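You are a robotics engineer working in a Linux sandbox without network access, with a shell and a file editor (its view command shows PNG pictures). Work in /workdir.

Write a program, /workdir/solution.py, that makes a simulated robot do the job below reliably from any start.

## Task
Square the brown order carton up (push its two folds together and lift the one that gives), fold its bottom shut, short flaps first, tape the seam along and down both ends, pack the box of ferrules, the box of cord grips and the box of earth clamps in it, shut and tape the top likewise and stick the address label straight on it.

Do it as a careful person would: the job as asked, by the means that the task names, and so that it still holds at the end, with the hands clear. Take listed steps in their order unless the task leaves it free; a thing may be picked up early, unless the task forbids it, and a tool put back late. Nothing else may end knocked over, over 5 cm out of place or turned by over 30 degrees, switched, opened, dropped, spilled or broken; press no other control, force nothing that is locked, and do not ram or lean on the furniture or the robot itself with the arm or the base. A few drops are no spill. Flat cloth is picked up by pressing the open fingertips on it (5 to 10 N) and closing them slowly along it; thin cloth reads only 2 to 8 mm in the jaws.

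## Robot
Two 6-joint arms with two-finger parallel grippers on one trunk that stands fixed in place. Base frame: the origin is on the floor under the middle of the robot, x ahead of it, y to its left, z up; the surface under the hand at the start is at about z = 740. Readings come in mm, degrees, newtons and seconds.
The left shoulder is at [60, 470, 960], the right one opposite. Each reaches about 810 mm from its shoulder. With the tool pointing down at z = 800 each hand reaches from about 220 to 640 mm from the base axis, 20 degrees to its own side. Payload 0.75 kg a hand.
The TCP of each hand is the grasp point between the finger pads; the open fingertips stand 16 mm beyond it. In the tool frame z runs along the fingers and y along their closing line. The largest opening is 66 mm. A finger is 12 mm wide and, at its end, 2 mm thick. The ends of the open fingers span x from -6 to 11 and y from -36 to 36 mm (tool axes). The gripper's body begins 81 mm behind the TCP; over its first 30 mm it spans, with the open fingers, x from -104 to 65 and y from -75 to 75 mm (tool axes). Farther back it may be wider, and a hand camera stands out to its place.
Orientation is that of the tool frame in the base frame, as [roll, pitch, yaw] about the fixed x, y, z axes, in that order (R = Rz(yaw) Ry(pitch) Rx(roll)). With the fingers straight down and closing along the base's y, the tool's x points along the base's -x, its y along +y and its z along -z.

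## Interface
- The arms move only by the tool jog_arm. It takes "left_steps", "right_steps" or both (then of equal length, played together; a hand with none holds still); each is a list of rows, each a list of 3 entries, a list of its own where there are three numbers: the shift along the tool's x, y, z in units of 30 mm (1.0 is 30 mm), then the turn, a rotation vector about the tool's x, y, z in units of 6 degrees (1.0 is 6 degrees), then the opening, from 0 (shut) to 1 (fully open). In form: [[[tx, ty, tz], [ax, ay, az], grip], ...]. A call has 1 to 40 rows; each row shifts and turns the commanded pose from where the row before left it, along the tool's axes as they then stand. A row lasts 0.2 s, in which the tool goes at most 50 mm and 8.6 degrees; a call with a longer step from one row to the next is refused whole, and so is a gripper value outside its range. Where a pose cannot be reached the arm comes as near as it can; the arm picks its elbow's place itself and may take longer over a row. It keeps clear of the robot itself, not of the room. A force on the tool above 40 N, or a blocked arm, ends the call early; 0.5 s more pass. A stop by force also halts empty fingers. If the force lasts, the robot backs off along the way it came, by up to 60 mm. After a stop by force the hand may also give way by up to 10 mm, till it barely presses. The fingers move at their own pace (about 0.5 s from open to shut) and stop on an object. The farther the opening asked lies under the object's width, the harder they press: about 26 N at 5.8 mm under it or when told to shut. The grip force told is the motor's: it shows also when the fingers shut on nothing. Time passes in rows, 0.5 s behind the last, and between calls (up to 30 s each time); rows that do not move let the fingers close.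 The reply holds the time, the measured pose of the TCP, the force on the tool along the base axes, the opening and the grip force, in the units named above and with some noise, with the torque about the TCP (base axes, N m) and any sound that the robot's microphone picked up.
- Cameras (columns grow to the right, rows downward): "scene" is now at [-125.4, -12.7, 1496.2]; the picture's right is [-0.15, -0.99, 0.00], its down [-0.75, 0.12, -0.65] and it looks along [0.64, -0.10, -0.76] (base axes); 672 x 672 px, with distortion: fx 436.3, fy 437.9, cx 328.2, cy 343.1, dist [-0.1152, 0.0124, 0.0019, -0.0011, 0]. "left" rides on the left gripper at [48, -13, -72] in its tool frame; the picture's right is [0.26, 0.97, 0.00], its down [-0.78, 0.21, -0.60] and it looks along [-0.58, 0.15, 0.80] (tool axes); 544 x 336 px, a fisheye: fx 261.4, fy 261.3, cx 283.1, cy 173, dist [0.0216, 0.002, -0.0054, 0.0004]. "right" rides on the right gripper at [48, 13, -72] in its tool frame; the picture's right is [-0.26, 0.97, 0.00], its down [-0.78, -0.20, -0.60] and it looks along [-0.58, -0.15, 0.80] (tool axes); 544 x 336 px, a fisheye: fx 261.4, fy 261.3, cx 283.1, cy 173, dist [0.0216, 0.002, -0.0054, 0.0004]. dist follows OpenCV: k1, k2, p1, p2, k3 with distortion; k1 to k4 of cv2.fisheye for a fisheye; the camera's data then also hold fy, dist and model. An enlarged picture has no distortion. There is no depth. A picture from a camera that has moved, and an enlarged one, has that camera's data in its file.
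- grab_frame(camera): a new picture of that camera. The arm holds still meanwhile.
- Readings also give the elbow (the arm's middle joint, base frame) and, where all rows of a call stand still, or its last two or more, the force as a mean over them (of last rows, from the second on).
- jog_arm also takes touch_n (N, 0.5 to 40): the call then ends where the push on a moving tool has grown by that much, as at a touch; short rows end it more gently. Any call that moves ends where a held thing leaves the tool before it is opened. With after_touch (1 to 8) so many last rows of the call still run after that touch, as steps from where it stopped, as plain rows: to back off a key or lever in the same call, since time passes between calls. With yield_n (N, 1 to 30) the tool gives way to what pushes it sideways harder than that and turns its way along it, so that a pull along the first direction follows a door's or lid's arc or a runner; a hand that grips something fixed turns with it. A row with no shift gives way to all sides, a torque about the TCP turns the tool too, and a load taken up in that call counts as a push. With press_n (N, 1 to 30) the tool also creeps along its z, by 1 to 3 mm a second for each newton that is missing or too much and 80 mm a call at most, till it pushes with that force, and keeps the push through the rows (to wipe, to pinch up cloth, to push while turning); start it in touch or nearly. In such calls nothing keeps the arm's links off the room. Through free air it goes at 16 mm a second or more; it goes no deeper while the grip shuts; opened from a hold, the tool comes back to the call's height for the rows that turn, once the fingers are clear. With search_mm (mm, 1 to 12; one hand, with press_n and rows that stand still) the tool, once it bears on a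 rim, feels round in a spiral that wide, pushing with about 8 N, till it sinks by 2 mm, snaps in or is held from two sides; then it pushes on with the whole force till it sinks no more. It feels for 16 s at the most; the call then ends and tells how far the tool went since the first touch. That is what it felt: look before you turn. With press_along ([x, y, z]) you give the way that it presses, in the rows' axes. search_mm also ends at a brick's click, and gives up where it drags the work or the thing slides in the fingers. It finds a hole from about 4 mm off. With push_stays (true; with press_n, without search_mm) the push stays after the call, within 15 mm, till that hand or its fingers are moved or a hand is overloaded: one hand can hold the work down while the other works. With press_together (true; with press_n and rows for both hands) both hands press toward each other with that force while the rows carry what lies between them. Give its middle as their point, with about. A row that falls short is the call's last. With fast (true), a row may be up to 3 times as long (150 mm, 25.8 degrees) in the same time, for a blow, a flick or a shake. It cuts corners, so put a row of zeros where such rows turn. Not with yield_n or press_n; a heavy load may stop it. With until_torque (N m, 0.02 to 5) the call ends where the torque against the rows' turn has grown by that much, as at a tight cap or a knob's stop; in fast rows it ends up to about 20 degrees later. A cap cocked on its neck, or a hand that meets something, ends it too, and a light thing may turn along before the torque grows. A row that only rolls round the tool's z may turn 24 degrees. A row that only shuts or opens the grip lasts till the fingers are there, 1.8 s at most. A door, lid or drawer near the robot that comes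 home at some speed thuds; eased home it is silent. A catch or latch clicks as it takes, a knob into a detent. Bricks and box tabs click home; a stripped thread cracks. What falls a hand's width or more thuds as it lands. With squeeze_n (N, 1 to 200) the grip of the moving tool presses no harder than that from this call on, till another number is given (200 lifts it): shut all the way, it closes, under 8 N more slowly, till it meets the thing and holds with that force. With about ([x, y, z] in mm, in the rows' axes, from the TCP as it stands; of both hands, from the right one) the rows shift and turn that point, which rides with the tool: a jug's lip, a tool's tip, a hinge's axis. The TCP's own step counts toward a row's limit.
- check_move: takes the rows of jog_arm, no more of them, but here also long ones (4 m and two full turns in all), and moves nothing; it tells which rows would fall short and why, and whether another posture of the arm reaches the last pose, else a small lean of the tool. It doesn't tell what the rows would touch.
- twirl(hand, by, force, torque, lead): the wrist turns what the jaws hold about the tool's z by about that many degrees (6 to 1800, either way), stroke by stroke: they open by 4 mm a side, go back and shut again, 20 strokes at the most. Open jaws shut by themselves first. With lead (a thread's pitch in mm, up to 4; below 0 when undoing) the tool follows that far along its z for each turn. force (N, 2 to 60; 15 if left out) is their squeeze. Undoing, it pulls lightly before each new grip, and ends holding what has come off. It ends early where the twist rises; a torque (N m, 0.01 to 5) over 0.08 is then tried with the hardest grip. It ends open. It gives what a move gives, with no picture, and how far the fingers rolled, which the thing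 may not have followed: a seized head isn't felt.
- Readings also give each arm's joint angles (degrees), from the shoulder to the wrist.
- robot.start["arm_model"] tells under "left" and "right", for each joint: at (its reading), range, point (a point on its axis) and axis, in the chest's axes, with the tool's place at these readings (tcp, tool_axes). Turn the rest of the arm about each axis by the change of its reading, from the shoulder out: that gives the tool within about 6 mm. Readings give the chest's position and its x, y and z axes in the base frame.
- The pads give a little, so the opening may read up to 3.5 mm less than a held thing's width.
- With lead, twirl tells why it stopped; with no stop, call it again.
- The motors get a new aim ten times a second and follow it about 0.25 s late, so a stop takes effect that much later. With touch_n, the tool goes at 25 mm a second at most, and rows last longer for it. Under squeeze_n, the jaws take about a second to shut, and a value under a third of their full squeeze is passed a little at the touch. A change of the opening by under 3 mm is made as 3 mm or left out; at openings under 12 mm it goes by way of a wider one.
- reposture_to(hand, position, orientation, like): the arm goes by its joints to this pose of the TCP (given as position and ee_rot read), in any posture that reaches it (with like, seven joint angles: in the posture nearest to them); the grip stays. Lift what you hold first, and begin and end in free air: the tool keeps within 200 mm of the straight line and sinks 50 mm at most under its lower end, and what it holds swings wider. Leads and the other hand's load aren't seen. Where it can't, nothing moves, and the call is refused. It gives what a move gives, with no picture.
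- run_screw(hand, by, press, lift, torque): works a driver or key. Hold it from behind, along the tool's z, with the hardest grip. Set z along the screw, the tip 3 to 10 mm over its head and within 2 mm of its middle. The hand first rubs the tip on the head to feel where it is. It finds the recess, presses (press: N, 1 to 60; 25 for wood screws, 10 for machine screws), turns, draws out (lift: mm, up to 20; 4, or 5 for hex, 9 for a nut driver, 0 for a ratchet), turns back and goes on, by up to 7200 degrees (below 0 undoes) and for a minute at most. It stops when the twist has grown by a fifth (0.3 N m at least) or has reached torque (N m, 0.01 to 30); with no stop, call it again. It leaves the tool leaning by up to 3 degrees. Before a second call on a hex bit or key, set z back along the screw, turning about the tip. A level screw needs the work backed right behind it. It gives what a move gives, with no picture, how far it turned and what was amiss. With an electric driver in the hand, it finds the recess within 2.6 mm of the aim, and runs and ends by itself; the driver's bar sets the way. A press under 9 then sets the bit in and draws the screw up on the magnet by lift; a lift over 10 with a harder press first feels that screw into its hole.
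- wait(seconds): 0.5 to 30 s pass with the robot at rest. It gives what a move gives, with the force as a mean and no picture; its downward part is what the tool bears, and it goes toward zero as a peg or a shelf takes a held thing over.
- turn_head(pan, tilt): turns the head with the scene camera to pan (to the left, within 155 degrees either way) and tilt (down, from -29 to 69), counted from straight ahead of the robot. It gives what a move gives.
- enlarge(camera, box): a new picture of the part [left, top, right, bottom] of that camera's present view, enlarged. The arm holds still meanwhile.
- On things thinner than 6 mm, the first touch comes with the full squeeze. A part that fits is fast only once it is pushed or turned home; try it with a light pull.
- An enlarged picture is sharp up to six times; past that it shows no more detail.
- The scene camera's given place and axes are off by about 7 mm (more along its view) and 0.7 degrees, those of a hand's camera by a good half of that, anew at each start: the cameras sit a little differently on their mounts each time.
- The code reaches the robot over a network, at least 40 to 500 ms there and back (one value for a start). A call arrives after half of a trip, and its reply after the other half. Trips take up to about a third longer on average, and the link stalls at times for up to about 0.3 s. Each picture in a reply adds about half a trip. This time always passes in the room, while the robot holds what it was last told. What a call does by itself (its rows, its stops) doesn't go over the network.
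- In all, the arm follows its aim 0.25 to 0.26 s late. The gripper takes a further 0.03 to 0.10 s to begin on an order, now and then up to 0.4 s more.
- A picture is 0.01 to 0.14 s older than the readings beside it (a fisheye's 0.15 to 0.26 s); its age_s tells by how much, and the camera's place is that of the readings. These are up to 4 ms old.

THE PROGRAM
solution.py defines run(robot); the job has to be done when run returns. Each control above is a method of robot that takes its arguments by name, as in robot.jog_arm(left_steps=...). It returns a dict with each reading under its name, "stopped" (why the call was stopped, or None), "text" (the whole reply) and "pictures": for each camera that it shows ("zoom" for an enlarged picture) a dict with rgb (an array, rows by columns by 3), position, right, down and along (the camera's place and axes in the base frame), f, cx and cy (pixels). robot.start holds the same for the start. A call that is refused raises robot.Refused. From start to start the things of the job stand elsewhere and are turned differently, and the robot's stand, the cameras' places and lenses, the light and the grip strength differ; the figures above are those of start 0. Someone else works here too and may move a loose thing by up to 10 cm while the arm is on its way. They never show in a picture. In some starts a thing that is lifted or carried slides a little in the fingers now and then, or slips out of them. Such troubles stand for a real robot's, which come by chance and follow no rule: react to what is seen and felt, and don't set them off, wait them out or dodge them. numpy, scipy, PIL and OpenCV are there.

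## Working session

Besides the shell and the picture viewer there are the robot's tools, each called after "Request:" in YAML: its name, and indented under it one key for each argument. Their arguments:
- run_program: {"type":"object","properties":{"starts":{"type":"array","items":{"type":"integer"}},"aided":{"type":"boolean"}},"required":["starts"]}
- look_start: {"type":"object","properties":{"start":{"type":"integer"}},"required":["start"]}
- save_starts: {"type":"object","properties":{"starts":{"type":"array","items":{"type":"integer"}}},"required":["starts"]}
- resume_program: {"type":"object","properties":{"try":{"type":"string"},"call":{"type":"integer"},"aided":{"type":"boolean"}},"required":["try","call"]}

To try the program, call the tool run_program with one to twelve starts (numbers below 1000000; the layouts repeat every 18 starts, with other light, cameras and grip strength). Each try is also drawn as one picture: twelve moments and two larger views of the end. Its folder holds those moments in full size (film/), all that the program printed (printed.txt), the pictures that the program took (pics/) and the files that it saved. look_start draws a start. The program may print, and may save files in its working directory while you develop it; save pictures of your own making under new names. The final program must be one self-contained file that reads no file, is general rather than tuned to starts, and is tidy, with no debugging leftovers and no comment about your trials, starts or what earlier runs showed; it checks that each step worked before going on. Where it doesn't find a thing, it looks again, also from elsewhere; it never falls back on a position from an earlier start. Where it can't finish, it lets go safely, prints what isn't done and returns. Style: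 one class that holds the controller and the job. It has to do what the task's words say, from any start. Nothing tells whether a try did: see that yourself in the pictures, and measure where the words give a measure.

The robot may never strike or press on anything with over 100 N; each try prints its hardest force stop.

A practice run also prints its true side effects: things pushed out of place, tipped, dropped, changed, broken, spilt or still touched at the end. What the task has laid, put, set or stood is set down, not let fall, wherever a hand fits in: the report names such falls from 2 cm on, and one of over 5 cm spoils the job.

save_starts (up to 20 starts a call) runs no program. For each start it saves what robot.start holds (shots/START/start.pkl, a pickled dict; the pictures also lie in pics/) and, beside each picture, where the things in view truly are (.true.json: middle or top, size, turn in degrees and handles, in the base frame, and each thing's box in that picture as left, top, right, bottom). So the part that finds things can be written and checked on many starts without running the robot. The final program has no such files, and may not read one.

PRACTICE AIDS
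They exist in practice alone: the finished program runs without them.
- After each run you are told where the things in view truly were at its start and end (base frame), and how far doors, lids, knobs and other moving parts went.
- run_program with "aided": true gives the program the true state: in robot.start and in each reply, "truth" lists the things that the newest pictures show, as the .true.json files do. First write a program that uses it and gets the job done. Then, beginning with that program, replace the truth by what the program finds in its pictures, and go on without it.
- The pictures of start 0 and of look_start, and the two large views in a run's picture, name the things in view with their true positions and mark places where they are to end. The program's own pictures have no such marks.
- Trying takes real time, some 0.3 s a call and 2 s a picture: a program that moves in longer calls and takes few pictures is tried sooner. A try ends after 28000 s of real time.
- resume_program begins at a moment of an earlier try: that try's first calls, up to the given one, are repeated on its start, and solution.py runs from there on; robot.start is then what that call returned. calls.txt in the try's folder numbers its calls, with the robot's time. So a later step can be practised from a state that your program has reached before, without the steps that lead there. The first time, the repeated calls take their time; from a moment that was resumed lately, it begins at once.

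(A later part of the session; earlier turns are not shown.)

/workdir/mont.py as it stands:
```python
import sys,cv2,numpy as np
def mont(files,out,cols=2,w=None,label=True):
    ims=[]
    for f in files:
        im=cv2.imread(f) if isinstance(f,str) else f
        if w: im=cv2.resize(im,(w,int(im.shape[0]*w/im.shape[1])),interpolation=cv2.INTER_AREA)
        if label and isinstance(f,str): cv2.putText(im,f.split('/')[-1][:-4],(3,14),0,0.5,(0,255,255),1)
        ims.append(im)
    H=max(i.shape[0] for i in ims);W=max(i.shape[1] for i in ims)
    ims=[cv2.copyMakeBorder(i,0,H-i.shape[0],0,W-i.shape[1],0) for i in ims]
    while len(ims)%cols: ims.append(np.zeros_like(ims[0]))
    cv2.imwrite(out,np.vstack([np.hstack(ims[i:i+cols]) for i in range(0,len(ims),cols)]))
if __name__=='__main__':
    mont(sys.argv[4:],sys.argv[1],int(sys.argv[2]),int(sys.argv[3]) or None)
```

```bash
cd /workdir; for s in 0 1 8; do echo "#### $s"; cut -c1-170 runs/092_start$s/log.txt | grep -v 'crease:\|wedge:' | awk '/standing it/{f=1} f' | grep -v '^   #[0-9]* [LR] \[' | head -70; done
```

```text
#### 0
== standing it bottom up done: call 115 t=251
   #116 legs [ 373.2 -162.8] yaw -16.1 ang 84 [ 0 32 -2 -2] q0.30 f0.70 | err [  0.8 -12. ] -1.1 z877 tilt 94 th 87.5 
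   #118 legs [ 375.5 -155.9] yaw -14.6 ang 83 [ 0 32 -2 -2] q0.23 f0.69 | err [ 3.1 -5.1] 0.4 z877 tilt 94 th 87.5 
   #123 legs [ 369.8 -153.6] yaw -14.8 ang 87 [ 0 32 -2 46] q0.45 f0.78 | err [-2.6 -5.6] -0.8 z866 tilt 90 th 87.3 bB46 bT5
   #125 legs [ 369.4 -153.6] yaw -15.0 ang 88 [ 0 32 -2 46] q0.45 f0.79 | err [-3.  -5.6] -1.0 z866 tilt 90 th 87.3 bB46 bT5
   #130 legs [ 369.4 -153.5] yaw -14.9 ang 88 [ 0  4 -2 46] q0.51 f0.82 | err [-3.  -5.4] -0.9 z866 tilt 90 th 87.3 bB46 bT5
   #132 legs [ 369.4 -153.5] yaw -14.9 ang 88 [ 0  4 -2 46] q0.49 f0.81 | err [-3.  -5.4] -0.9 z866 tilt 90 th 87.3 bB46
   #136 legs [ 364.8 -170. ] yaw -12.9 ang 88 [ 0 43 -2 46] q0.56 f0.86 | err [-3.1 -5.3] -0.9 z866 tilt 90 th 87.3 bB46 bT6 fB43
== folding its bottom done: call 137 t=312
   #138 legs [ 364.8 -170. ] yaw -12.9 ang 88 [ 0 43 -2 46] q0.57 f0.86 | err [-3.1 -5.3] -0.9 z866 tilt 90 th 87.3 bB46 bT6 fB43
   #150 hold [-44. -20. -15.] 42.6 w 21.6 0.7133818542090083 true tip [-36.9 -16.4  -5.7] lean 41.8 roller err [1.6 4.8 6.9]
   #151 legs [ 364.8 -170. ] yaw -12.9 ang 88 [ 0 43 -2 46] q0.56 f0.86 | err [-3.1 -5.3] -0.9 z866 tilt 90 th 87.3 bB46 bT6 fB43
   #155 legs [ 365.5 -164.4] yaw -13.7 ang 88 [90 90 90 90] q0.31 f0.73 | err [-3.4 -5.6] -1.7 z866 tilt 90 th 87.4 bB105 bT5 fB114
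   #157 stroke:1259 R [ 199.4 -107.  1084.4] m[0.4 1.  2.7] w22 F[-1  0 -1]
   #158 stroke:1260 R [ 198.2 -107.8 1084.1] m[-0.4  1.7  2.3] w22 F[-2  8 -6]
   #159 stroke:1260 R [ 198.  -107.8 1080.3] m[-0.9  0.8 -1.5] w22 F[-1  0 -2]
   #160 stroke:1260 R [ 199.8 -109.3 1080.8] m[ 1.1 -2.4  0.1] w22 F[ 0  0 -3]
   #161 stroke:1261 R [ 199.5 -108.9 1051. ] m[ 1.9 -0.3  6.2] w22 F[-1  0  1]
   #162 stroke:1263 R [ 196.  -107.8 1040.8] m[-1.2  3.6  7.1] w22 F[-2  1 10]
   #162 roll (-18, 8, 24, 0, 5) miss [-1.2  3.6  7.1] dq [ 0.5 -0.8  0.  -0.5 -0.1 -0.4] 
   #163 stroke:1265 R [ 100.7  -84.  1000.5] m[14.5 -8.2 17.7] w22 F[3 0 4]
   #164 stroke:1267 R [ 106.2  -88.3 1000.7] m[ 15.4 -12.1  16.6] w22 F[-3  6 -5]
   #164 roll (-115, -12, 17, 4.6, 0) miss [ 15.4 -12.1  16.6] dq [-1.3 -0.7  0.7 -0.5 -1.4 -3.3] 
   #165 stroke:1267 R [110.7 -90.6 998.9] m[ 14.3 -14.5  14.3] w22 F[-2  5 -4]
   #165 roll (-110, -12, 17, 4.6, 0) miss [ 14.3 -14.5  14.3] dq [-1.2 -0.5  0.6  0.1 -1.5 -3.3] 
   #166 stroke:1267 R [115.8 -92.3 997.8] m[ 14.2 -15.   12.3] w22 F[-3  4 -6]
   #166 roll (-105, -12, 17, 4.6, 0) miss [ 14.2 -15.   12.3] dq [-1.2 -0.5  0.7  0.1 -1.3 -3. ] 
   #167 stroke:1270 R [124.1 -92.8 973.3] m[ 20.4 -12.8  28.2] w23 F[-2  0  7]
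   #167 roll (-101, -50, 20, 4.6, 1) miss [ 20.4 -12.8  28.2] dq [-1.2 -0.6  0.9 -1.1 -2.  -6.4] 
   #168 stroke:1271 R [  71.6  -77.  1064. ] m[ 5.  -1.4  4.2] w22 F[ 1  1 -9]
   #173 hold [-47.5 -20.  -16. ] 42.2 w 21.6 0.7059175432006011 true tip [-40.9 -16.4  -6.6] lean 41.1 roller err [1.1 6.2 6.2]
   #183 legs [ 392.  -169.8] yaw -17.3 ang 84 [90 90 90 90] q0.41 f0.69 | err [-3.6 -3.9] -0.3 z866 tilt 90 th 87.1 bB70 bT5 fB86 rB-40
   tape False
   #184 legs [ 393.5 -170.3] yaw -17.4 ang 87 [90 90 90 90] q0.41 f0.69 | err [-2.1 -4.4] -0.4 z866 tilt 90 th 87.1 bB70 bT5 fB86 rB-40
   #188 legs [ 391.6 -169.8] yaw -17.3 ang 85 [90 90 90 90] q0.39 f0.68 | err [-3.9 -3.9] -0.3 z866 tilt 90 th 87.1 bB70 bT5 fB86 rB-40
   #198 legs [ 360.  -163.1] yaw -10.9 ang 86 [90 90 90 90] q0.38 f0.68 | err [-4.  -4.8] -0.9 z866 tilt 90 th 87.1 bB70 bT5 fB86 rB-40
   #208 hold [-43. -20. -15.] 42.2 w 21.6 0.710497477652348 true tip [-36.7 -17.2  -5.6] lean 41.7 roller err [4.1 6.6 6.1]
   #209 legs [ 359.6 -163.1] yaw -10.9 ang 86 [90 90 90 90] q0.39 f0.68 | err [-4.4 -4.8] -0.9 z866 tilt 90 th 87.1 bB70 bT5 fB86 rB-40
   #212 legs [ 360.  -163.1] yaw -10.9 ang 88 [90 90 90 90] q0.32 f0.68 | err [-3.2 -4.8] -0.9 z866 tilt 90 th 87.3 bB101 bT5 fB118 rB-40
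   #214 stroke:1259 R [ 192.1 -113.4 1085.4] m[0.7 2.7 4.3] w22 F[-1 -1 -1]
   #215 stroke:1260 R [ 191.1 -114.4 1083. ] m[-0.9  2.4  0.8] w22 F[-1  8 -4]
   #216 stroke:1260 R [ 192.4 -117.3 1081.9] m[-0.3 -2.6 -0.4] w22 F[ 0  6 -4]
   #217 stroke:1260 R [ 190.8 -115.1 1079.6] m[-0.9  0.6 -1.7] w22 F[-1 -1 -1]
   #218 stroke:1261 R [ 191.6 -115.8 1045.7] m[ 0.7 -0.8  0.9] w22 F[ 1  0 -1]
   #219 stroke:1263 R [ 189.1 -115.6 1025.1] m[ -4.8   1.8 -10.1] w22 F[-1  2  2]
   #219 roll (-18, 5, 24, 0, 5) miss [ -4.8   1.8 -10.1] dq [ 0.2  0.3  0.7 -0.4  0.7  2.2] 
   #220 stroke:1263 R [ 189.  -116.3 1023.1] m[-4.3  1.6 -7.4] w22 F[-1  2  3]
   #220 roll (-18, 1, 24, 0, 5) miss [-4.3  1.6 -7.4] dq [ 0.2 -0.2  0.8 -0.4  0.8  1.6] 
   #221 stroke:1263 R [ 188.4 -115.8 1017.7] m[-4.3  1.2 -7.6] w22 F[2 1 1]
   #221 roll (-18, -3, 24, 0, 5) miss [-4.3  1.2 -7.6] dq [ 0.4  0.2  0.7 -0.3  0.5  1.2] 
   #222 stroke:1265 R [ 90.  -96.7 997.2] m[13.4 -7.3 16.2] w22 F[4 0 4]
   #223 stroke:1267 R [  99.8 -101.   995.1] m[ 14.9 -12.2  12.1] w22 F[-4  5 -4]
   #223 roll (-112, -12, 17, 4.6, 0) miss [ 14.9 -12.2  12.1] dq [-1.2 -0.2  0.9 -0.2 -0.9 -3.6] 
   #224 stroke:1267 R [ 104.4 -101.9  995.3] m[ 14.5 -11.5  11.6] w22 F[-4  5 -4]
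   #224 roll (-107, -12, 17, 4.6, 0) miss [ 14.5 -11.5  11.6] dq [-1.2 -0.3  0.9 -0.3 -0.7 -3.4] 
   #225 stroke:1267 R [ 110.2 -103.9  994.2] m[ 14.9 -13.2  10. ] w22 F[-4  6 -6]
   #225 roll (-102, -12, 17, 4.6, 0) miss [ 14.9 -13.2  10. ] dq [-1.3 -0.4  1.1 -0.2 -0.7 -3.2] 
   #226 stroke:1270 R [ 116.8 -103.8  970.7] m[ 19.2 -11.1  27.3] w23 F[-1  1  7]
   #226 roll (-98, -50, 20, 4.6, 1) miss [ 19.2 -11.1  27.3] dq [-1.  -0.2  0.8 -0.9 -1.9 -7. ] 
   #227 stroke:1271 R [  60.4  -89.3 1059.6] m[ 3.5 -0.   2. ] w22 F[ 1  1 -8]
   #232 hold [-53.5 -20.  -16. ] 41.9 w 21.8 0.693339810641085 true tip [-47.5 -16.9  -6.7] lean 40.7 roller err [5.  3.3 5.5]
   #242 legs [ 391.5 -159. ] yaw -13.6 ang 87 [90 90 90 90] q0.37 f0.67 | err [-3.  -4.6] -0.6 z866 tilt 90 th 87.2 bB72 bT5 fB86 rB-42
   tape False
   #243 legs [ 391.5 -158.9] yaw -13.6 ang 87 [90 90 90 90] q0.37 f0.67 | err [-3.  -4.5] -0.6 z866 tilt 90 th 87.2 bB72 bT5 fB86 rB-42
   #247 legs [ 390.4 -158.4] yaw -14.1 ang 86 [90 90 90 90] q0.33 f0.66 | err [-4.1 -4. ] -1.1 z866 tilt 90 th 87.2 bB72 bT5 fB86 rB-42
   #260 legs [ 360.8 -163.1] yaw -9.9 ang 87 [90 90 90 90] q0.41 f0.68 | err [-3.5 -4.6] -0.9 z866 tilt 90 th 87.1 bB72 bT5 fB86 rB-42
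   #269 hold [-45.5 -20.  -15. ] 42.2 w 21.6 0.7080576259292976 true tip [-38.7 -16.4  -6.2] lean 41.8 roller err [1.9 5.7 6.6]
   #270 legs [ 360.8 -163.1] yaw -10.1 ang 87 [90 90 90 90] q0.40 f0.68 | err [-3.5 -4.6] -1.1 z866 tilt 90 th 87.1 bB72 bT5 fB86 rB-42
   #273 legs [ 360.  -162.8] yaw -10.3 ang 87 [90 90 90 90] q0.32 f0.68 | err [-2.1 -5.4] -0.3 z866 tilt 90 th 87.2 bB102 bT5 fB122 rB-42
   #275 stroke:1259 R [ 189.4 -115.5 1087.9] m[0.6 2.3 5.3] w22 F[ 0  8 -4]
#### 1
== standing it bottom up done: call 109 t=236
   #110 legs [ 367.8 -149. ] yaw -17.8 ang 87 [ 2  0 -4  0] q0.47 f0.75 | err [-2.4 -3.4] 0.2 z866 tilt 90 th 87.8 
   #112 legs [ 368.1 -149.4] yaw -18.0 ang 88 [ 2  0 -4  0] q0.46 f0.80 | err [-2.1 -3.7] 0.0 z866 tilt 90 th 87.8 
   #117 legs [ 376.6 -151.6] yaw -17.0 ang 88 [52  0 -4  0] q0.54 f0.84 | err [-2.1 -3.4] 0.0 z866 tilt 90 th 88.1 rB55
   #119 legs [ 376.6 -151.6] yaw -17.2 ang 88 [52  0 -4  0] q0.52 f0.86 | err [-2.1 -3.4] -0.2 z866 tilt 90 th 88.1 rB55
   ! #122 stopped in row 8 (right hand): the held thing left the tool
   #127 legs [ 375.9 -149.6] yaw -14.7 ang 88 [19  0 -4  0] q0.51 f0.84 | err [-2.7 -3.5] -0.7 z866 tilt 90 th 87.5 rB84
   #129 legs [ 375.9 -149.6] yaw -14.7 ang 88 [19  0 -4  0] q0.52 f0.84 | err [-2.7 -3.5] -0.7 z866 tilt 90 th 87.5 rB84
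   #133 legs [ 367.  -150.1] yaw -15.5 ang 88 [19  0 56  0] q0.54 f0.79 | err [-1.5 -4.1] -0.5 z866 tilt 90 th 88.4 lB56 rB84
   #135 legs [ 366.6 -150.1] yaw -15.5 ang 88 [19  0 56  0] q0.55 f0.77 | err [-1.9 -4.1] -0.5 z866 tilt 90 th 88.4 lB56 rB84
   ! #138 stopped in row 9 (right hand): the held thing left the tool
   #143 legs [ 367.5 -152.4] yaw -14.5 ang 88 [19  0 84  0] q0.56 f0.80 | err [-0.7 -4.1] -0.5 z866 tilt 90 th 88.0 lB84 rB84
   #145 legs [ 367.5 -152.4] yaw -14.2 ang 88 [19  0 84  0] q0.56 f0.79 | err [-0.7 -4.1] -0.2 z866 tilt 90 th 88.0 lB84 rB84
   ! #147 stopped in row 8 (right hand): the held thing left the tool
   #152 legs [ 367.5 -153.5] yaw -12.8 ang 88 [19  0 91  0] q0.54 f0.81 | err [-0.8 -4.7] -0.8 z866 tilt 90 th 87.7 lB91 rB84
FAILED #152 a short flap stands too high [('fold_flaps', 1128)]
   #153 legs [ 366.8 -153.1] yaw -12.5 ang 88 [20  2 90  0] q0.54 f0.80 | err [-1.5 -4.3] -0.5 z866 tilt 90 th 87.7 lB91 rB84
   #155 legs [ 366.8 -153.1] yaw -12.7 ang 88 [20  2 90  0] q0.52 f0.78 | err [-1.5 -4.3] -0.7 z866 tilt 90 th 87.7 lB91 rB84
   #160 legs [ 369.8 -153.6] yaw -12.0 ang 88 [12  2 90  0] q0.52 f0.82 | err [ 0.1 -3.9] 0.0 z866 tilt 90 th 87.2 lB91 rB92
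   #162 legs [ 369.8 -152.6] yaw -11.5 ang 87 [12  2 90  0] q0.49 f0.81 | err [ 0.1 -2.9] 0.5 z866 tilt 90 th 87.2 lB91 rB92
   #166 legs [ 370.9 -154.6] yaw -11.8 ang 88 [96  2 90  0] q0.50 f0.79 | err [-1.  -4.6] -0.8 z866 tilt 90 th 87.2 lB91 rB93
   #168 legs [ 370.9 -154.6] yaw -11.8 ang 87 [96  2 90  0] q0.50 f0.77 | err [-1.  -4.6] -0.8 z866 tilt 90 th 87.2 lB91 rB93
   #172 legs [ 374.2 -144.6] yaw -12.6 ang 89 [96  2 90 48] q0.48 f0.80 | err [-1.3 -4.7] -0.6 z866 tilt 90 th 87.9 bB45 lB91 rB88
   #174 legs [ 374.2 -144.6] yaw -12.6 ang 89 [96  2 90 48] q0.47 f0.83 | err [-1.3 -4.7] -0.6 z866 tilt 90 th 87.9 bB45 lB91 rB88
   #179 legs [ 374.2 -146.5] yaw -11.4 ang 89 [96 45 90 48] q0.52 f0.81 | err [-0.6 -4.3] -0.4 z866 tilt 90 th 88.0 bB45 fB45 lB91 rB88
== folding its bottom done: call 180 t=420
   #181 legs [ 373.9 -146.5] yaw -11.4 ang 89 [96 45 90 48] q0.53 f0.81 | err [-1.  -4.3] -0.4 z866 tilt 90 th 88.0 bB45 fB45 lB91 rB88
   #193 hold [-46.5 -20.  -16. ] 42.2 w 21.7 0.743246672496019 true tip [-39.1 -14.3  -9.6] lean 41.1 roller err [-0.7  3.3  6.8]
   #194 legs [ 373.9 -146.5] yaw -11.4 ang 89 [96 45 90 48] q0.53 f0.81 | err [-1.  -4.3] -0.4 z866 tilt 90 th 88.0 bB45 fB45 lB91 rB88
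   #198 legs [ 373.1 -142.2] yaw -11.4 ang 88 [90 90 90 90] q0.54 f0.85 | err [-1.6 -4.1] -0.4 z866 tilt 90 th 87.9 bB90 fB89 lB91 rB90
   #200 stroke:1259 R [ 224.3  -97.7 1089.6] m[ 23.3 -15.9  14.1] w22 F[12  0 -1]
   #201 stroke:1260 R [ 219.4  -99.5 1085.8] m[ 18.1 -17.    9.3] w23 F[13  6 -2]
   #202 stroke:1260 R [ 207.9  -94.2 1083.8] m[ 7.1 -6.   5. ] w24 F[14 -2  1]
   #203 stroke:1260 R [ 204.4  -91.9 1082. ] m[ 2.9 -2.   1.4] w25 F[16 -1  2]
   #204 stroke:1261 R [ 198.9  -88.3 1055.3] m[ 3.   5.1 17. ] w27 F[15  1  8]
   #205 stroke:1263 R [ 192.   -86.5 1038.8] m[-5.5 10.5  8.1] w34 F[13  4 12]
   #205 roll (-18, 8, 24, 0, 5) miss [-5.5 10.5  8.1] dq [ 1.2 -0.5  0.1 -0.8  0.7 -2.1] 
   ! #206 stopped in row 9 (left hand): the arm was blocked (hand on something outside)
   #206 stroke:1265 R [ 165.   -84.1 1032.3] m[0. 0. 0.] w29 F[0 3 3]
FAILED #206 a hand was stopped [('tape', 1291), ('stroke', 1265), ('roll', 1251), ('move', 408)]
   ! #207 stopped in row 6 (left hand): the force on the tool passed its limit at 40 N (the readings are from after the stop)
FAILED #207 a hand was stopped [('move', 408)]
   ! #208 stopped in row 6 (left hand): the force on the tool passed its limit at 40 N (the readings are from after the stop)
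FAILED #208 a hand was stopped [('move', 408)]
   #221 legs [ 360.5 -144.2] yaw -4.8 ang 88 [90 90 90 90] q0.33 f0.69 | err [-0.8 -3.8] 0.2 z866 tilt 90 th 87.2 bB53 fB51 lB91 rB89
   #232 hold [-49.5 -20.  -16. ] 41.5 w 21.7 0.7365181840947157 true tip [-40.3 -14.  -10.1] lean 40.9 roller err [-2.5  5.1  8.7]
   #233 legs [ 361.2 -144.2] yaw -4.6 ang 88 [90 90 90 90] q0.35 f0.70 | err [-0.1 -3.8] 0.4 z866 tilt 90 th 87.2 bB53 fB51 lB91 rB89
   #236 legs [ 353.2 -130. ] yaw -6.2 ang 88 [90 90 90 90] q0.34 f0.65 | err [-2.1 -3.7] -0.2 z866 tilt 90 th 87.4 bB47 fB90 lB93 rB91
   #238 stroke:1259 R [ 176.   -92.3 1088.1] m[1.4 3.2 5.9] w22 F[-2  2  0]
   #239 stroke:1260 R [ 176.5  -93.3 1087.8] m[1.9 2.1 5.5] w22 F[ 0  8 -2]
   #240 stroke:1260 R [ 176.   -93.8 1087.2] m[1.3 1.5 4.9] w22 F[ 1  7 -2]
   #241 stroke:1260 R [ 174.9  -93.8 1084.8] m[0.8 0.8 3.5] w22 F[ 0 -1  2]
   #242 stroke:1261 R [ 175.9  -94.3 1053.7] m[ 5.2 -0.2 13.1] w22 F[-1 -1  6]
   #243 stroke:1263 R [ 171.8  -93.5 1036.5] m[-1.  2.  4.] w25 F[0 4 8]
   #243 roll (-18, 8, 24, 0, 5) miss [-1.  2.  4.] dq [ 0.7  0.1  0.1 -0.3 -0.1 -1.6] 
   #244 stroke:1263 R [ 170.9  -93.6 1033.3] m[-1.   2.4  6.1] w25 F[-1  4  8]
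   #244 roll (-18, 4, 24, 0, 5) miss [-1.   2.4  6.1] dq [ 0.8 -0.2  0.2 -0.3  0.  -2.3] 
   #245 stroke:1265 R [ 67.1 -86.8 993.1] m[ 1.2 -8.5 -5.5] w22 F[ 0  0 -1]
   #246 stroke:1267 R [ 82.2 -90.2 992.8] m[ 13.7 -16.8  -0.4] w22 F[-3  7 -8]
   #246 roll (-115, -12, 17, 4.6, 0) miss [ 13.7 -16.8  -0.4] dq [-1.3  0.1  0.9  0.9 -1.2 -0.3] 
   #247 stroke:1267 R [ 86.1 -90.8 992.4] m[ 12.9 -16.3  -0.5] w22 F[-4  6 -8]
   #247 roll (-110, -12, 17, 4.6, 0) miss [ 12.9 -16.3  -0.5] dq [-1.1  0.1  1.   0.8 -1.  -0.4] 
   #248 stroke:1267 R [ 85.9 -90.8 992.9] m[  8.2 -13.5  -0.4] w22 F[-7  6 -8]
   #248 roll (-105, -12, 17, 4.6, 0) miss [  8.2 -13.5  -0.4] dq [-0.4  0.   0.8  0.9 -1.  -0.5] 
   #249 stroke:1270 R [ 93.  -91.9 963.3] m[  6.5 -11.9  -2.3] w23 F[-6  1  0]
   #249 roll (-101, -50, 20, 4.6, 1) miss [  6.5 -11.9  -2.3] dq [-0.2  0.2  1.   0.6 -0.9  0.5] 
   #250 stroke:1271 R [  42.9  -83.5 1058.4] m[-0.9 -5.1 -8.7] w23 F[ 1  1 -8]
   #255 hold [-53.  -20.  -17.5] 29.5 w 22.1 0.6518548857530796 true tip [-43.5 -13.5 -12.5] lean 28.1 roller err [-9.4  5.4 10. ]
   #263 legs [ 357.9 -141.1] yaw -8.8 ang 88 [90 90 90 90] q0.30 f0.67 | err [ 0.4 -4.5] 0.2 z866 tilt 90 th 87.3 bB45 fB54 lB91 rB88
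   #263 legs [ 354.9 -140.4] yaw -8.8 ang 89 [90 45 90 45] q0.42 f0.72 | err [-2.6 -3.8] 0.2 z866 tilt 90 th 87.3 bB45 fB54 lB91 rB88
#### 8
== standing it bottom up done: call 112 t=242
   #113 legs [ 367.4 -147.4] yaw -17.1 ang 89 [2 0 0 0] q0.31 f0.61 | err [ 0.9 -3. ] -0.1 z866 tilt 90 th 88.7 
   #115 legs [ 367.4 -147.4] yaw -17.1 ang 89 [2 0 0 0] q0.31 f0.60 | err [ 0.9 -3. ] -0.1 z866 tilt 90 th 88.7 
   #119 legs [ 378.6 -150. ] yaw -16.2 ang 87 [50  0  0  0] q0.42 f0.68 | err [-0.1 -1.8] -0.2 z866 tilt 90 th 87.1 rB53
   #121 legs [ 378.6 -150. ] yaw -16.2 ang 87 [50  0  0  0] q0.40 f0.66 | err [-0.1 -1.8] -0.2 z866 tilt 90 th 87.1 rB53
   #128 legs [ 374.8 -147.8] yaw -14.4 ang 87 [20  0  0  0] q0.41 f0.67 | err [ 1.4 -1.7] -0.4 z866 tilt 90 th 87.3 rB82
   #130 legs [ 374.8 -148.1] yaw -14.6 ang 87 [20  0  0  0] q0.41 f0.66 | err [ 1.4 -2.1] -0.6 z866 tilt 90 th 87.3 rB82
   #135 legs [ 362.8 -147.8] yaw -15.4 ang 88 [ 20   0 118   0] q0.35 f0.61 | err [ 2.2 -3. ] -0.4 z866 tilt 90 th 87.6 lB54 rB82
FAILED #135 a short flap stands too high [('fold_flaps', 1128)]
   #136 legs [ 362.  -146.5] yaw -14.8 ang 87 [23  1 57  0] q0.35 f0.60 | err [ 1.5 -1.7] 0.2 z866 tilt 90 th 87.6 lB54 rB82
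   #138 legs [ 362.  -146.9] yaw -14.9 ang 87 [23  1 57  0] q0.32 f0.58 | err [ 1.5 -2.1] 0.1 z866 tilt 90 th 87.6 lB54 rB82
   #143 legs [ 363.9 -146.9] yaw -14.6 ang 87 [22  1 57  0] q0.36 f0.61 | err [ 0.6 -1.8] -0.6 z866 tilt 90 th 87.2 lB54 rB82
   #145 legs [ 363.9 -146.9] yaw -14.6 ang 87 [22  1 57  0] q0.34 f0.60 | err [ 0.6 -1.8] -0.6 z866 tilt 90 th 87.2 lB54 rB82
   #150 legs [ 367.8 -147.6] yaw -14.2 ang 87 [96  1 57  0] q0.32 f0.60 | err [ 1.5 -1.6] -0.2 z866 tilt 90 th 87.2 lB54 rB93
   #152 legs [ 367.8 -147.6] yaw -14.2 ang 87 [96  1 57  0] q0.30 f0.58 | err [ 1.5 -1.6] -0.2 z866 tilt 90 th 87.2 lB54 rB93
   ! #154 stopped in row 8 (right hand): the held thing left the tool
   #159 legs [ 367.8 -149.4] yaw -10.9 ang 87 [96  1 84  0] q0.30 f0.59 | err [ 0.8 -1.4] 0.1 z866 tilt 90 th 87.2 lB84 rB82
   #161 legs [ 367.8 -149.4] yaw -11.1 ang 87 [96  1 84  0] q0.28 f0.58 | err [ 0.8 -1.4] -0.1 z866 tilt 90 th 87.2 lB84 rB82
   #167 legs [ 362.8 -153.2] yaw -8.8 ang 87 [96  1 89  0] q0.30 f0.58 | err [ 1.3 -1.7] 0.2 z866 tilt 90 th 87.3 lB89 rB82
   #169 legs [ 362.8 -153.2] yaw -8.6 ang 87 [96  1 89  0] q0.26 f0.56 | err [ 1.3 -1.7] 0.4 z866 tilt 90 th 87.3 lB89 rB82
   #173 legs [ 359.9 -147.5] yaw -9.6 ang 92 [96  1 89 48] q0.33 f0.61 | err [ 1.4 -3.1] -0.6 z866 tilt 90 th 91.4 bB45 lB89 rB85
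   #175 legs [ 359.9 -147.5] yaw -9.4 ang 92 [96  1 89 48] q0.29 f0.57 | err [ 1.4 -3.1] -0.4 z866 tilt 90 th 91.4 bB45 lB89 rB85
   #180 legs [ 354.5 -159.5] yaw -8.1 ang 90 [96 43 89 48] q0.31 f0.59 | err [ 2.  -2.4] -0.1 z866 tilt 90 th 88.8 bB44 fB43 lB89 rB87
== folding its bottom done: call 181 t=426
   #182 legs [ 354.5 -159.5] yaw -8.1 ang 90 [96 43 89 48] q0.31 f0.60 | err [ 2.  -2.4] -0.1 z866 tilt 90 th 88.8 bB44 fB43 lB89 rB87
   #194 hold [-45.5 -20.  -12. ] 44.5 w 21.7 0.7604665946168542 true tip [-35.2 -14.   -8.4] lean 42.9 roller err [-5.1  0.4  9.6]
   #195 legs [ 354.5 -159.5] yaw -8.1 ang 90 [96 43 89 48] q0.30 f0.59 | err [ 2.  -2.4] -0.1 z866 tilt 90 th 88.8 bB44 fB43 lB89 rB87
   #199 legs [ 354.1 -155.6] yaw -7.9 ang 89 [90 90 90 90] q0.21 f0.50 | err [ 1.5 -1.5] 0.1 z866 tilt 90 th 88.9 bB90 fB89 fT4 lB91 rB91
   #201 stroke:1259 R [ 180.7 -116.8 1084.9] m[0.2 2.9 3.2] w22 F[ 0 -1 -2]
   #202 stroke:1260 R [ 179.7 -118.9 1084.5] m[-1.1  2.5  1.7] w22 F[-2  7 -4]
   #203 stroke:1260 R [ 181.6 -120.8 1082. ] m[ 0.6 -1.9 -0.3] w22 F[-1  1 -2]
   #204 stroke:1261 R [ 182.1 -122.7 1046.1] m[ 0.9 -5.2 -0.8] w22 F[-1  0 -1]
   #205 stroke:1263 R [ 180.3 -121.9 1033.9] m[-0.3 -2.6 -0.8] w22 F[0 1 5]
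   #205 roll (-18, 8, 24, 0, 5) miss [-0.3 -2.6 -0.8] dq [ 0.2 -0.3  0.5  0.1 -0.  -0.4] rip
   ! #206 heard: rip, rip
   #206 stroke:1265 R [  71.6 -107.5  994.5] m[ 2.6 -5.9  1.6] w22 F[ 0  0 -2]
   #207 stroke:1267 R [  80.1 -110.8  997. ] m[  8.1 -10.7   6.9] w22 F[-7  6 -8]
   #207 roll (-115, -12, 17, 4.6, 0) miss [  8.1 -10.7   6.9] dq [-0.3 -0.5  0.8  0.4 -1.1 -1.5] rip
   #208 stroke:1270 R [  81.  -107.2  973.5] m[10.7 -1.2 31.9] w24 F[-8  2  8]
   #208 roll (-111, -50, 20, 4.6, 1) miss [10.7 -1.2 31.9] dq [ 0.6 -0.4  0.7 -1.4 -1.6 -8.4] rip
   #209 stroke:1271 R [  49.1 -102.2 1061.4] m[ 2.8 -2.6  0.8] w22 F[ 0  2 -9]
   #214 hold [-43. -20. -13.] 41.9 w 21.8 0.7831984120269554 true tip [-33.4 -14.3  -9.7] lean 40.5 roller err [-10.1   5.1   9.8]
   ! #216 heard: thud | stopped in row 8 (right hand): the held thing left the tool
   #226 legs [ 353.4 -159.1] yaw -7.9 ang 89 [90 90 90 90] q0.27 f0.58 | err [ 0.7 -2. ] 0.1 z866 tilt 90 th 88.9 bB90 fB90 lB91 rB90
   #226 legs [ 353.8 -159.1] yaw -7.9 ang 89 [90 45 90 45] q0.18 f0.57 | err [ 1.1 -2. ] 0.1 z866 tilt 90 th 88.9 bB90 fB90 lB91 rB90
   tape False
   #227 legs [ 353.  -158.8] yaw -8.1 ang 90 [90 90 90 90] q0.27 f0.57 | err [ 0.4 -1.6] -0.1 z866 tilt 90 th 88.9 bB90 fB90 lB91 rB90
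FAILED #229 the tape gun is not to be seen [('tape', 1287), ('take_gun', 1164), ('see_gun', 1161)]
   #230 legs [ 353.  -159.1] yaw -8.1 ang 90 [90 90 90 90] q0.27 f0.57 | err [ 0.4 -2. ] -0.1 z866 tilt 90 th 88.9 bB90 fB90 lB91 rB90
FAILED #232 the tape gun is not to be seen [('tape', 1287), ('take_gun', 1164), ('see_gun', 1161)]
```

```bash
cd /workdir; ls runs/092_start8 | head -50; ls runs/092_start0/fit*.jpg | head -20; python3 mont.py /tmp/m.png 3 520 runs/092_start0/fit0114.jpg runs/092_start4/fit0112.jpg $(ls runs/092_start16/fit*.jpg | tail -1); nproc; free -g
```

```text
calls.txt
film
film.png
fit0010.jpg
fit0061.jpg
fit0063.jpg
fit0065.jpg
fit0069.jpg
fit0070.jpg
fit0072.jpg
fit0097.jpg
fit0099.jpg
fit0101.jpg
fit0111.jpg
fit0113.jpg
fit0115.jpg
fit0119.jpg
fit0121.jpg
fit0128.jpg
fit0130.jpg
fit0135.jpg
fit0136.jpg
fit0138.jpg
fit0143.jpg
fit0145.jpg
fit0150.jpg
fit0152.jpg
fit0159.jpg
fit0161.jpg
fit0167.jpg
fit0169.jpg
fit0173.jpg
fit0175.jpg
fit0180.jpg
fit0182.jpg
fit0194.jpg
fit0195.jpg
fit0199.jpg
fit0214.jpg
fit0226.jpg
fit0227.jpg
fit0230.jpg
hold194.pkl
hold214.pkl
log.txt
pics
printed.txt
solution.py
views.pkl
runs/092_start0/fit0010.jpg
runs/092_start0/fit0061.jpg
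runs/092_start0/fit0063.jpg
runs/092_start0/fit0065.jpg
runs/092_start0/fit0069.jpg
runs/092_start0/fit0070.jpg
runs/092_start0/fit0072.jpg
runs/092_start0/fit0100.jpg
runs/092_start0/fit0102.jpg
runs/092_start0/fit0104.jpg
runs/092_start0/fit0114.jpg
runs/092_start0/fit0116.jpg
runs/092_start0/fit0118.jpg
runs/092_start0/fit0123.jpg
runs/092_start0/fit0125.jpg
runs/092_start0/fit0130.jpg
runs/092_start0/fit0132.jpg
runs/092_start0/fit0136.jpg
runs/092_start0/fit0138.jpg
runs/092_start0/fit0150.jpg
2
               total        used        free      shared  buff/cache   available
Mem:               3           0           3           0           0           3
Swap:              0           0           0
```

View /tmp/m.png

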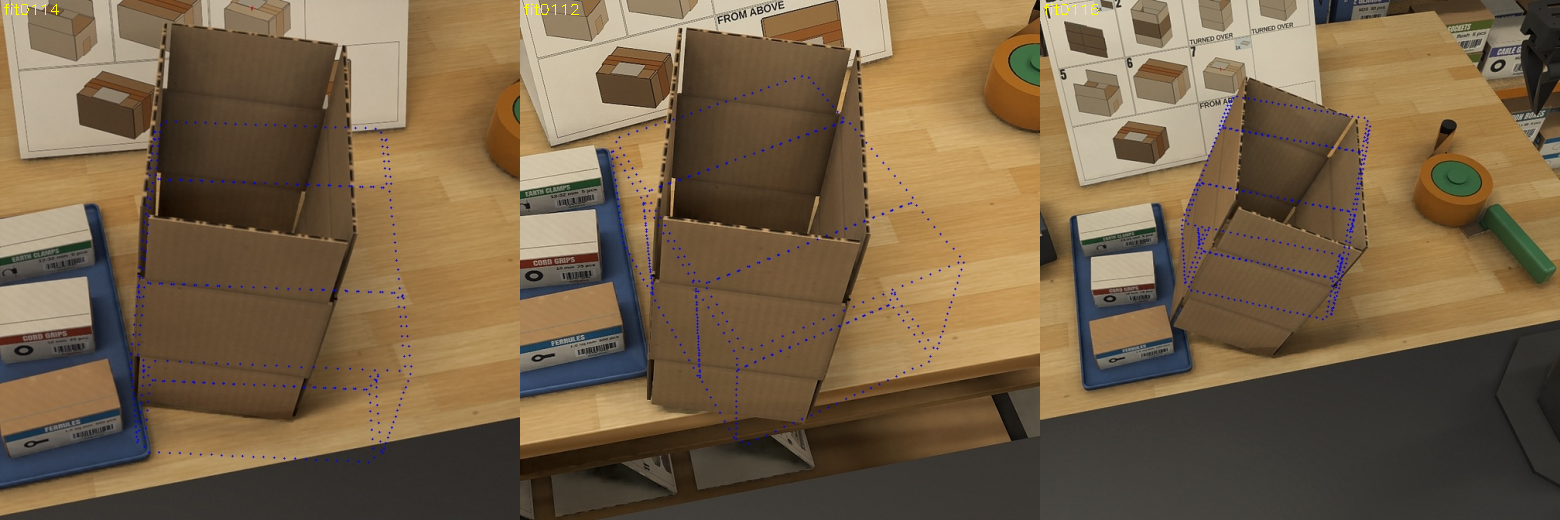

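View /workdir/runs/092_start8/film.png

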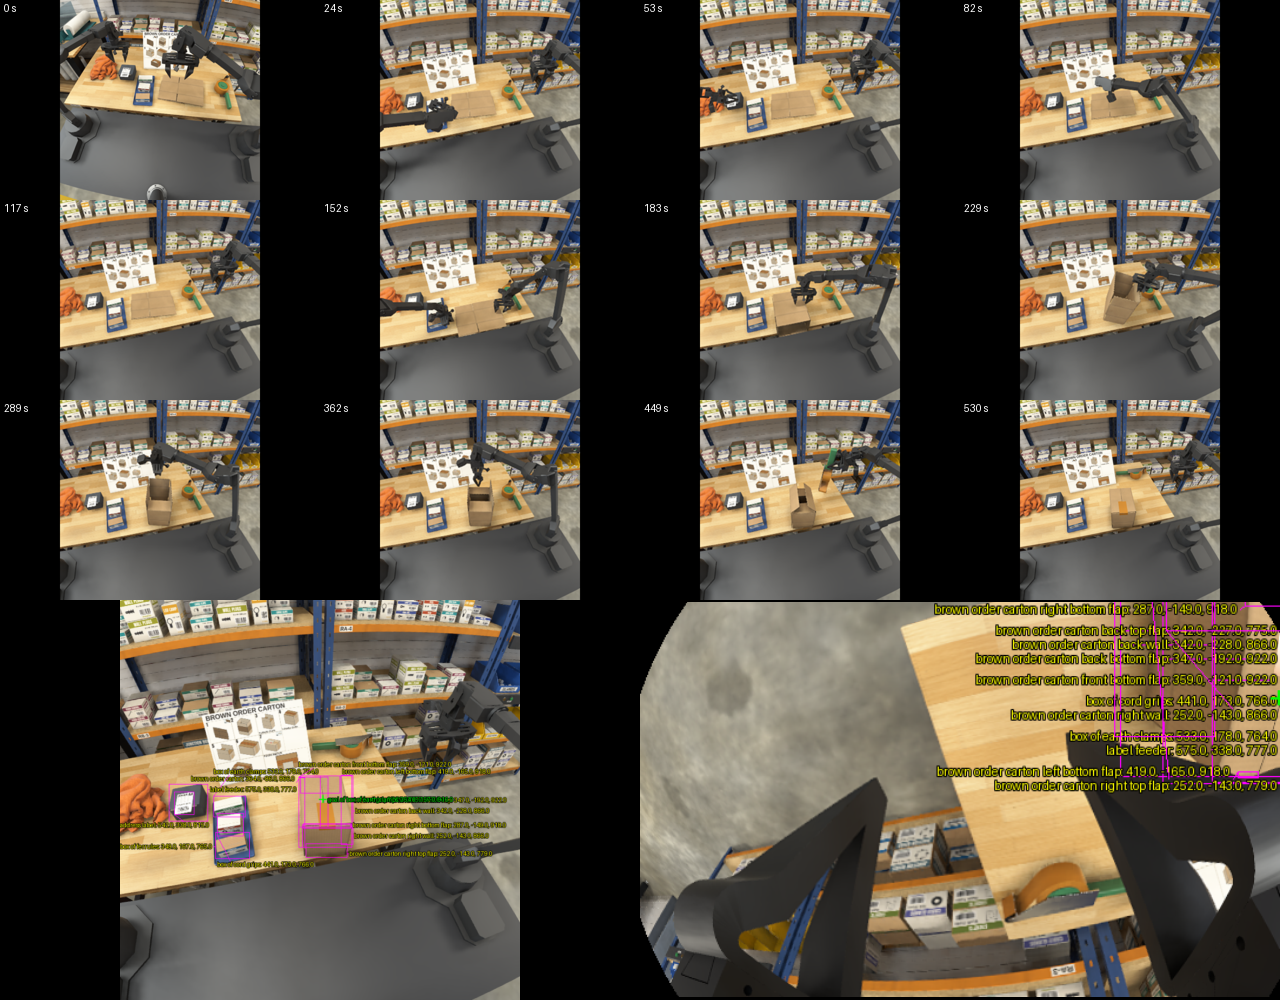

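```bash
cd /workdir; python3 mont.py /tmp/m.png 3 520 runs/092_start8/fit0199.jpg runs/092_start8/fit0214.jpg runs/092_start8/fit0227.jpg; cat runs/092_start8/printed.txt | head; sed -n 213,220p runs/092_start8/calls.txt | cut -c1-200; grep -h "thud\|left the tool" runs/092_start*/log.txt | grep thud
```

```text
stage 4 real 951
FAILED #135 a short flap stands too high [('fold_flaps', 1128)]
FAILED #229 the tape gun is not to be seen [('tape', 1287), ('take_gun', 1164), ('see_gun', 1161)]
FAILED #232 the tape gun is not to be seen [('tape', 1287), ('take_gun', 1164), ('see_gun', 1161)]

213 503.1 s jog_arm
214 503.3 s enlarge
215 504.3 s reposture_to
216 507.1 s jog_arm
217 511.9 s jog_arm
218 512.9 s jog_arm
219 513.9 s jog_arm
220 516.0 s jog_arm
   ! #216 heard: thud | stopped in row 8 (right hand): the held thing left the tool
```

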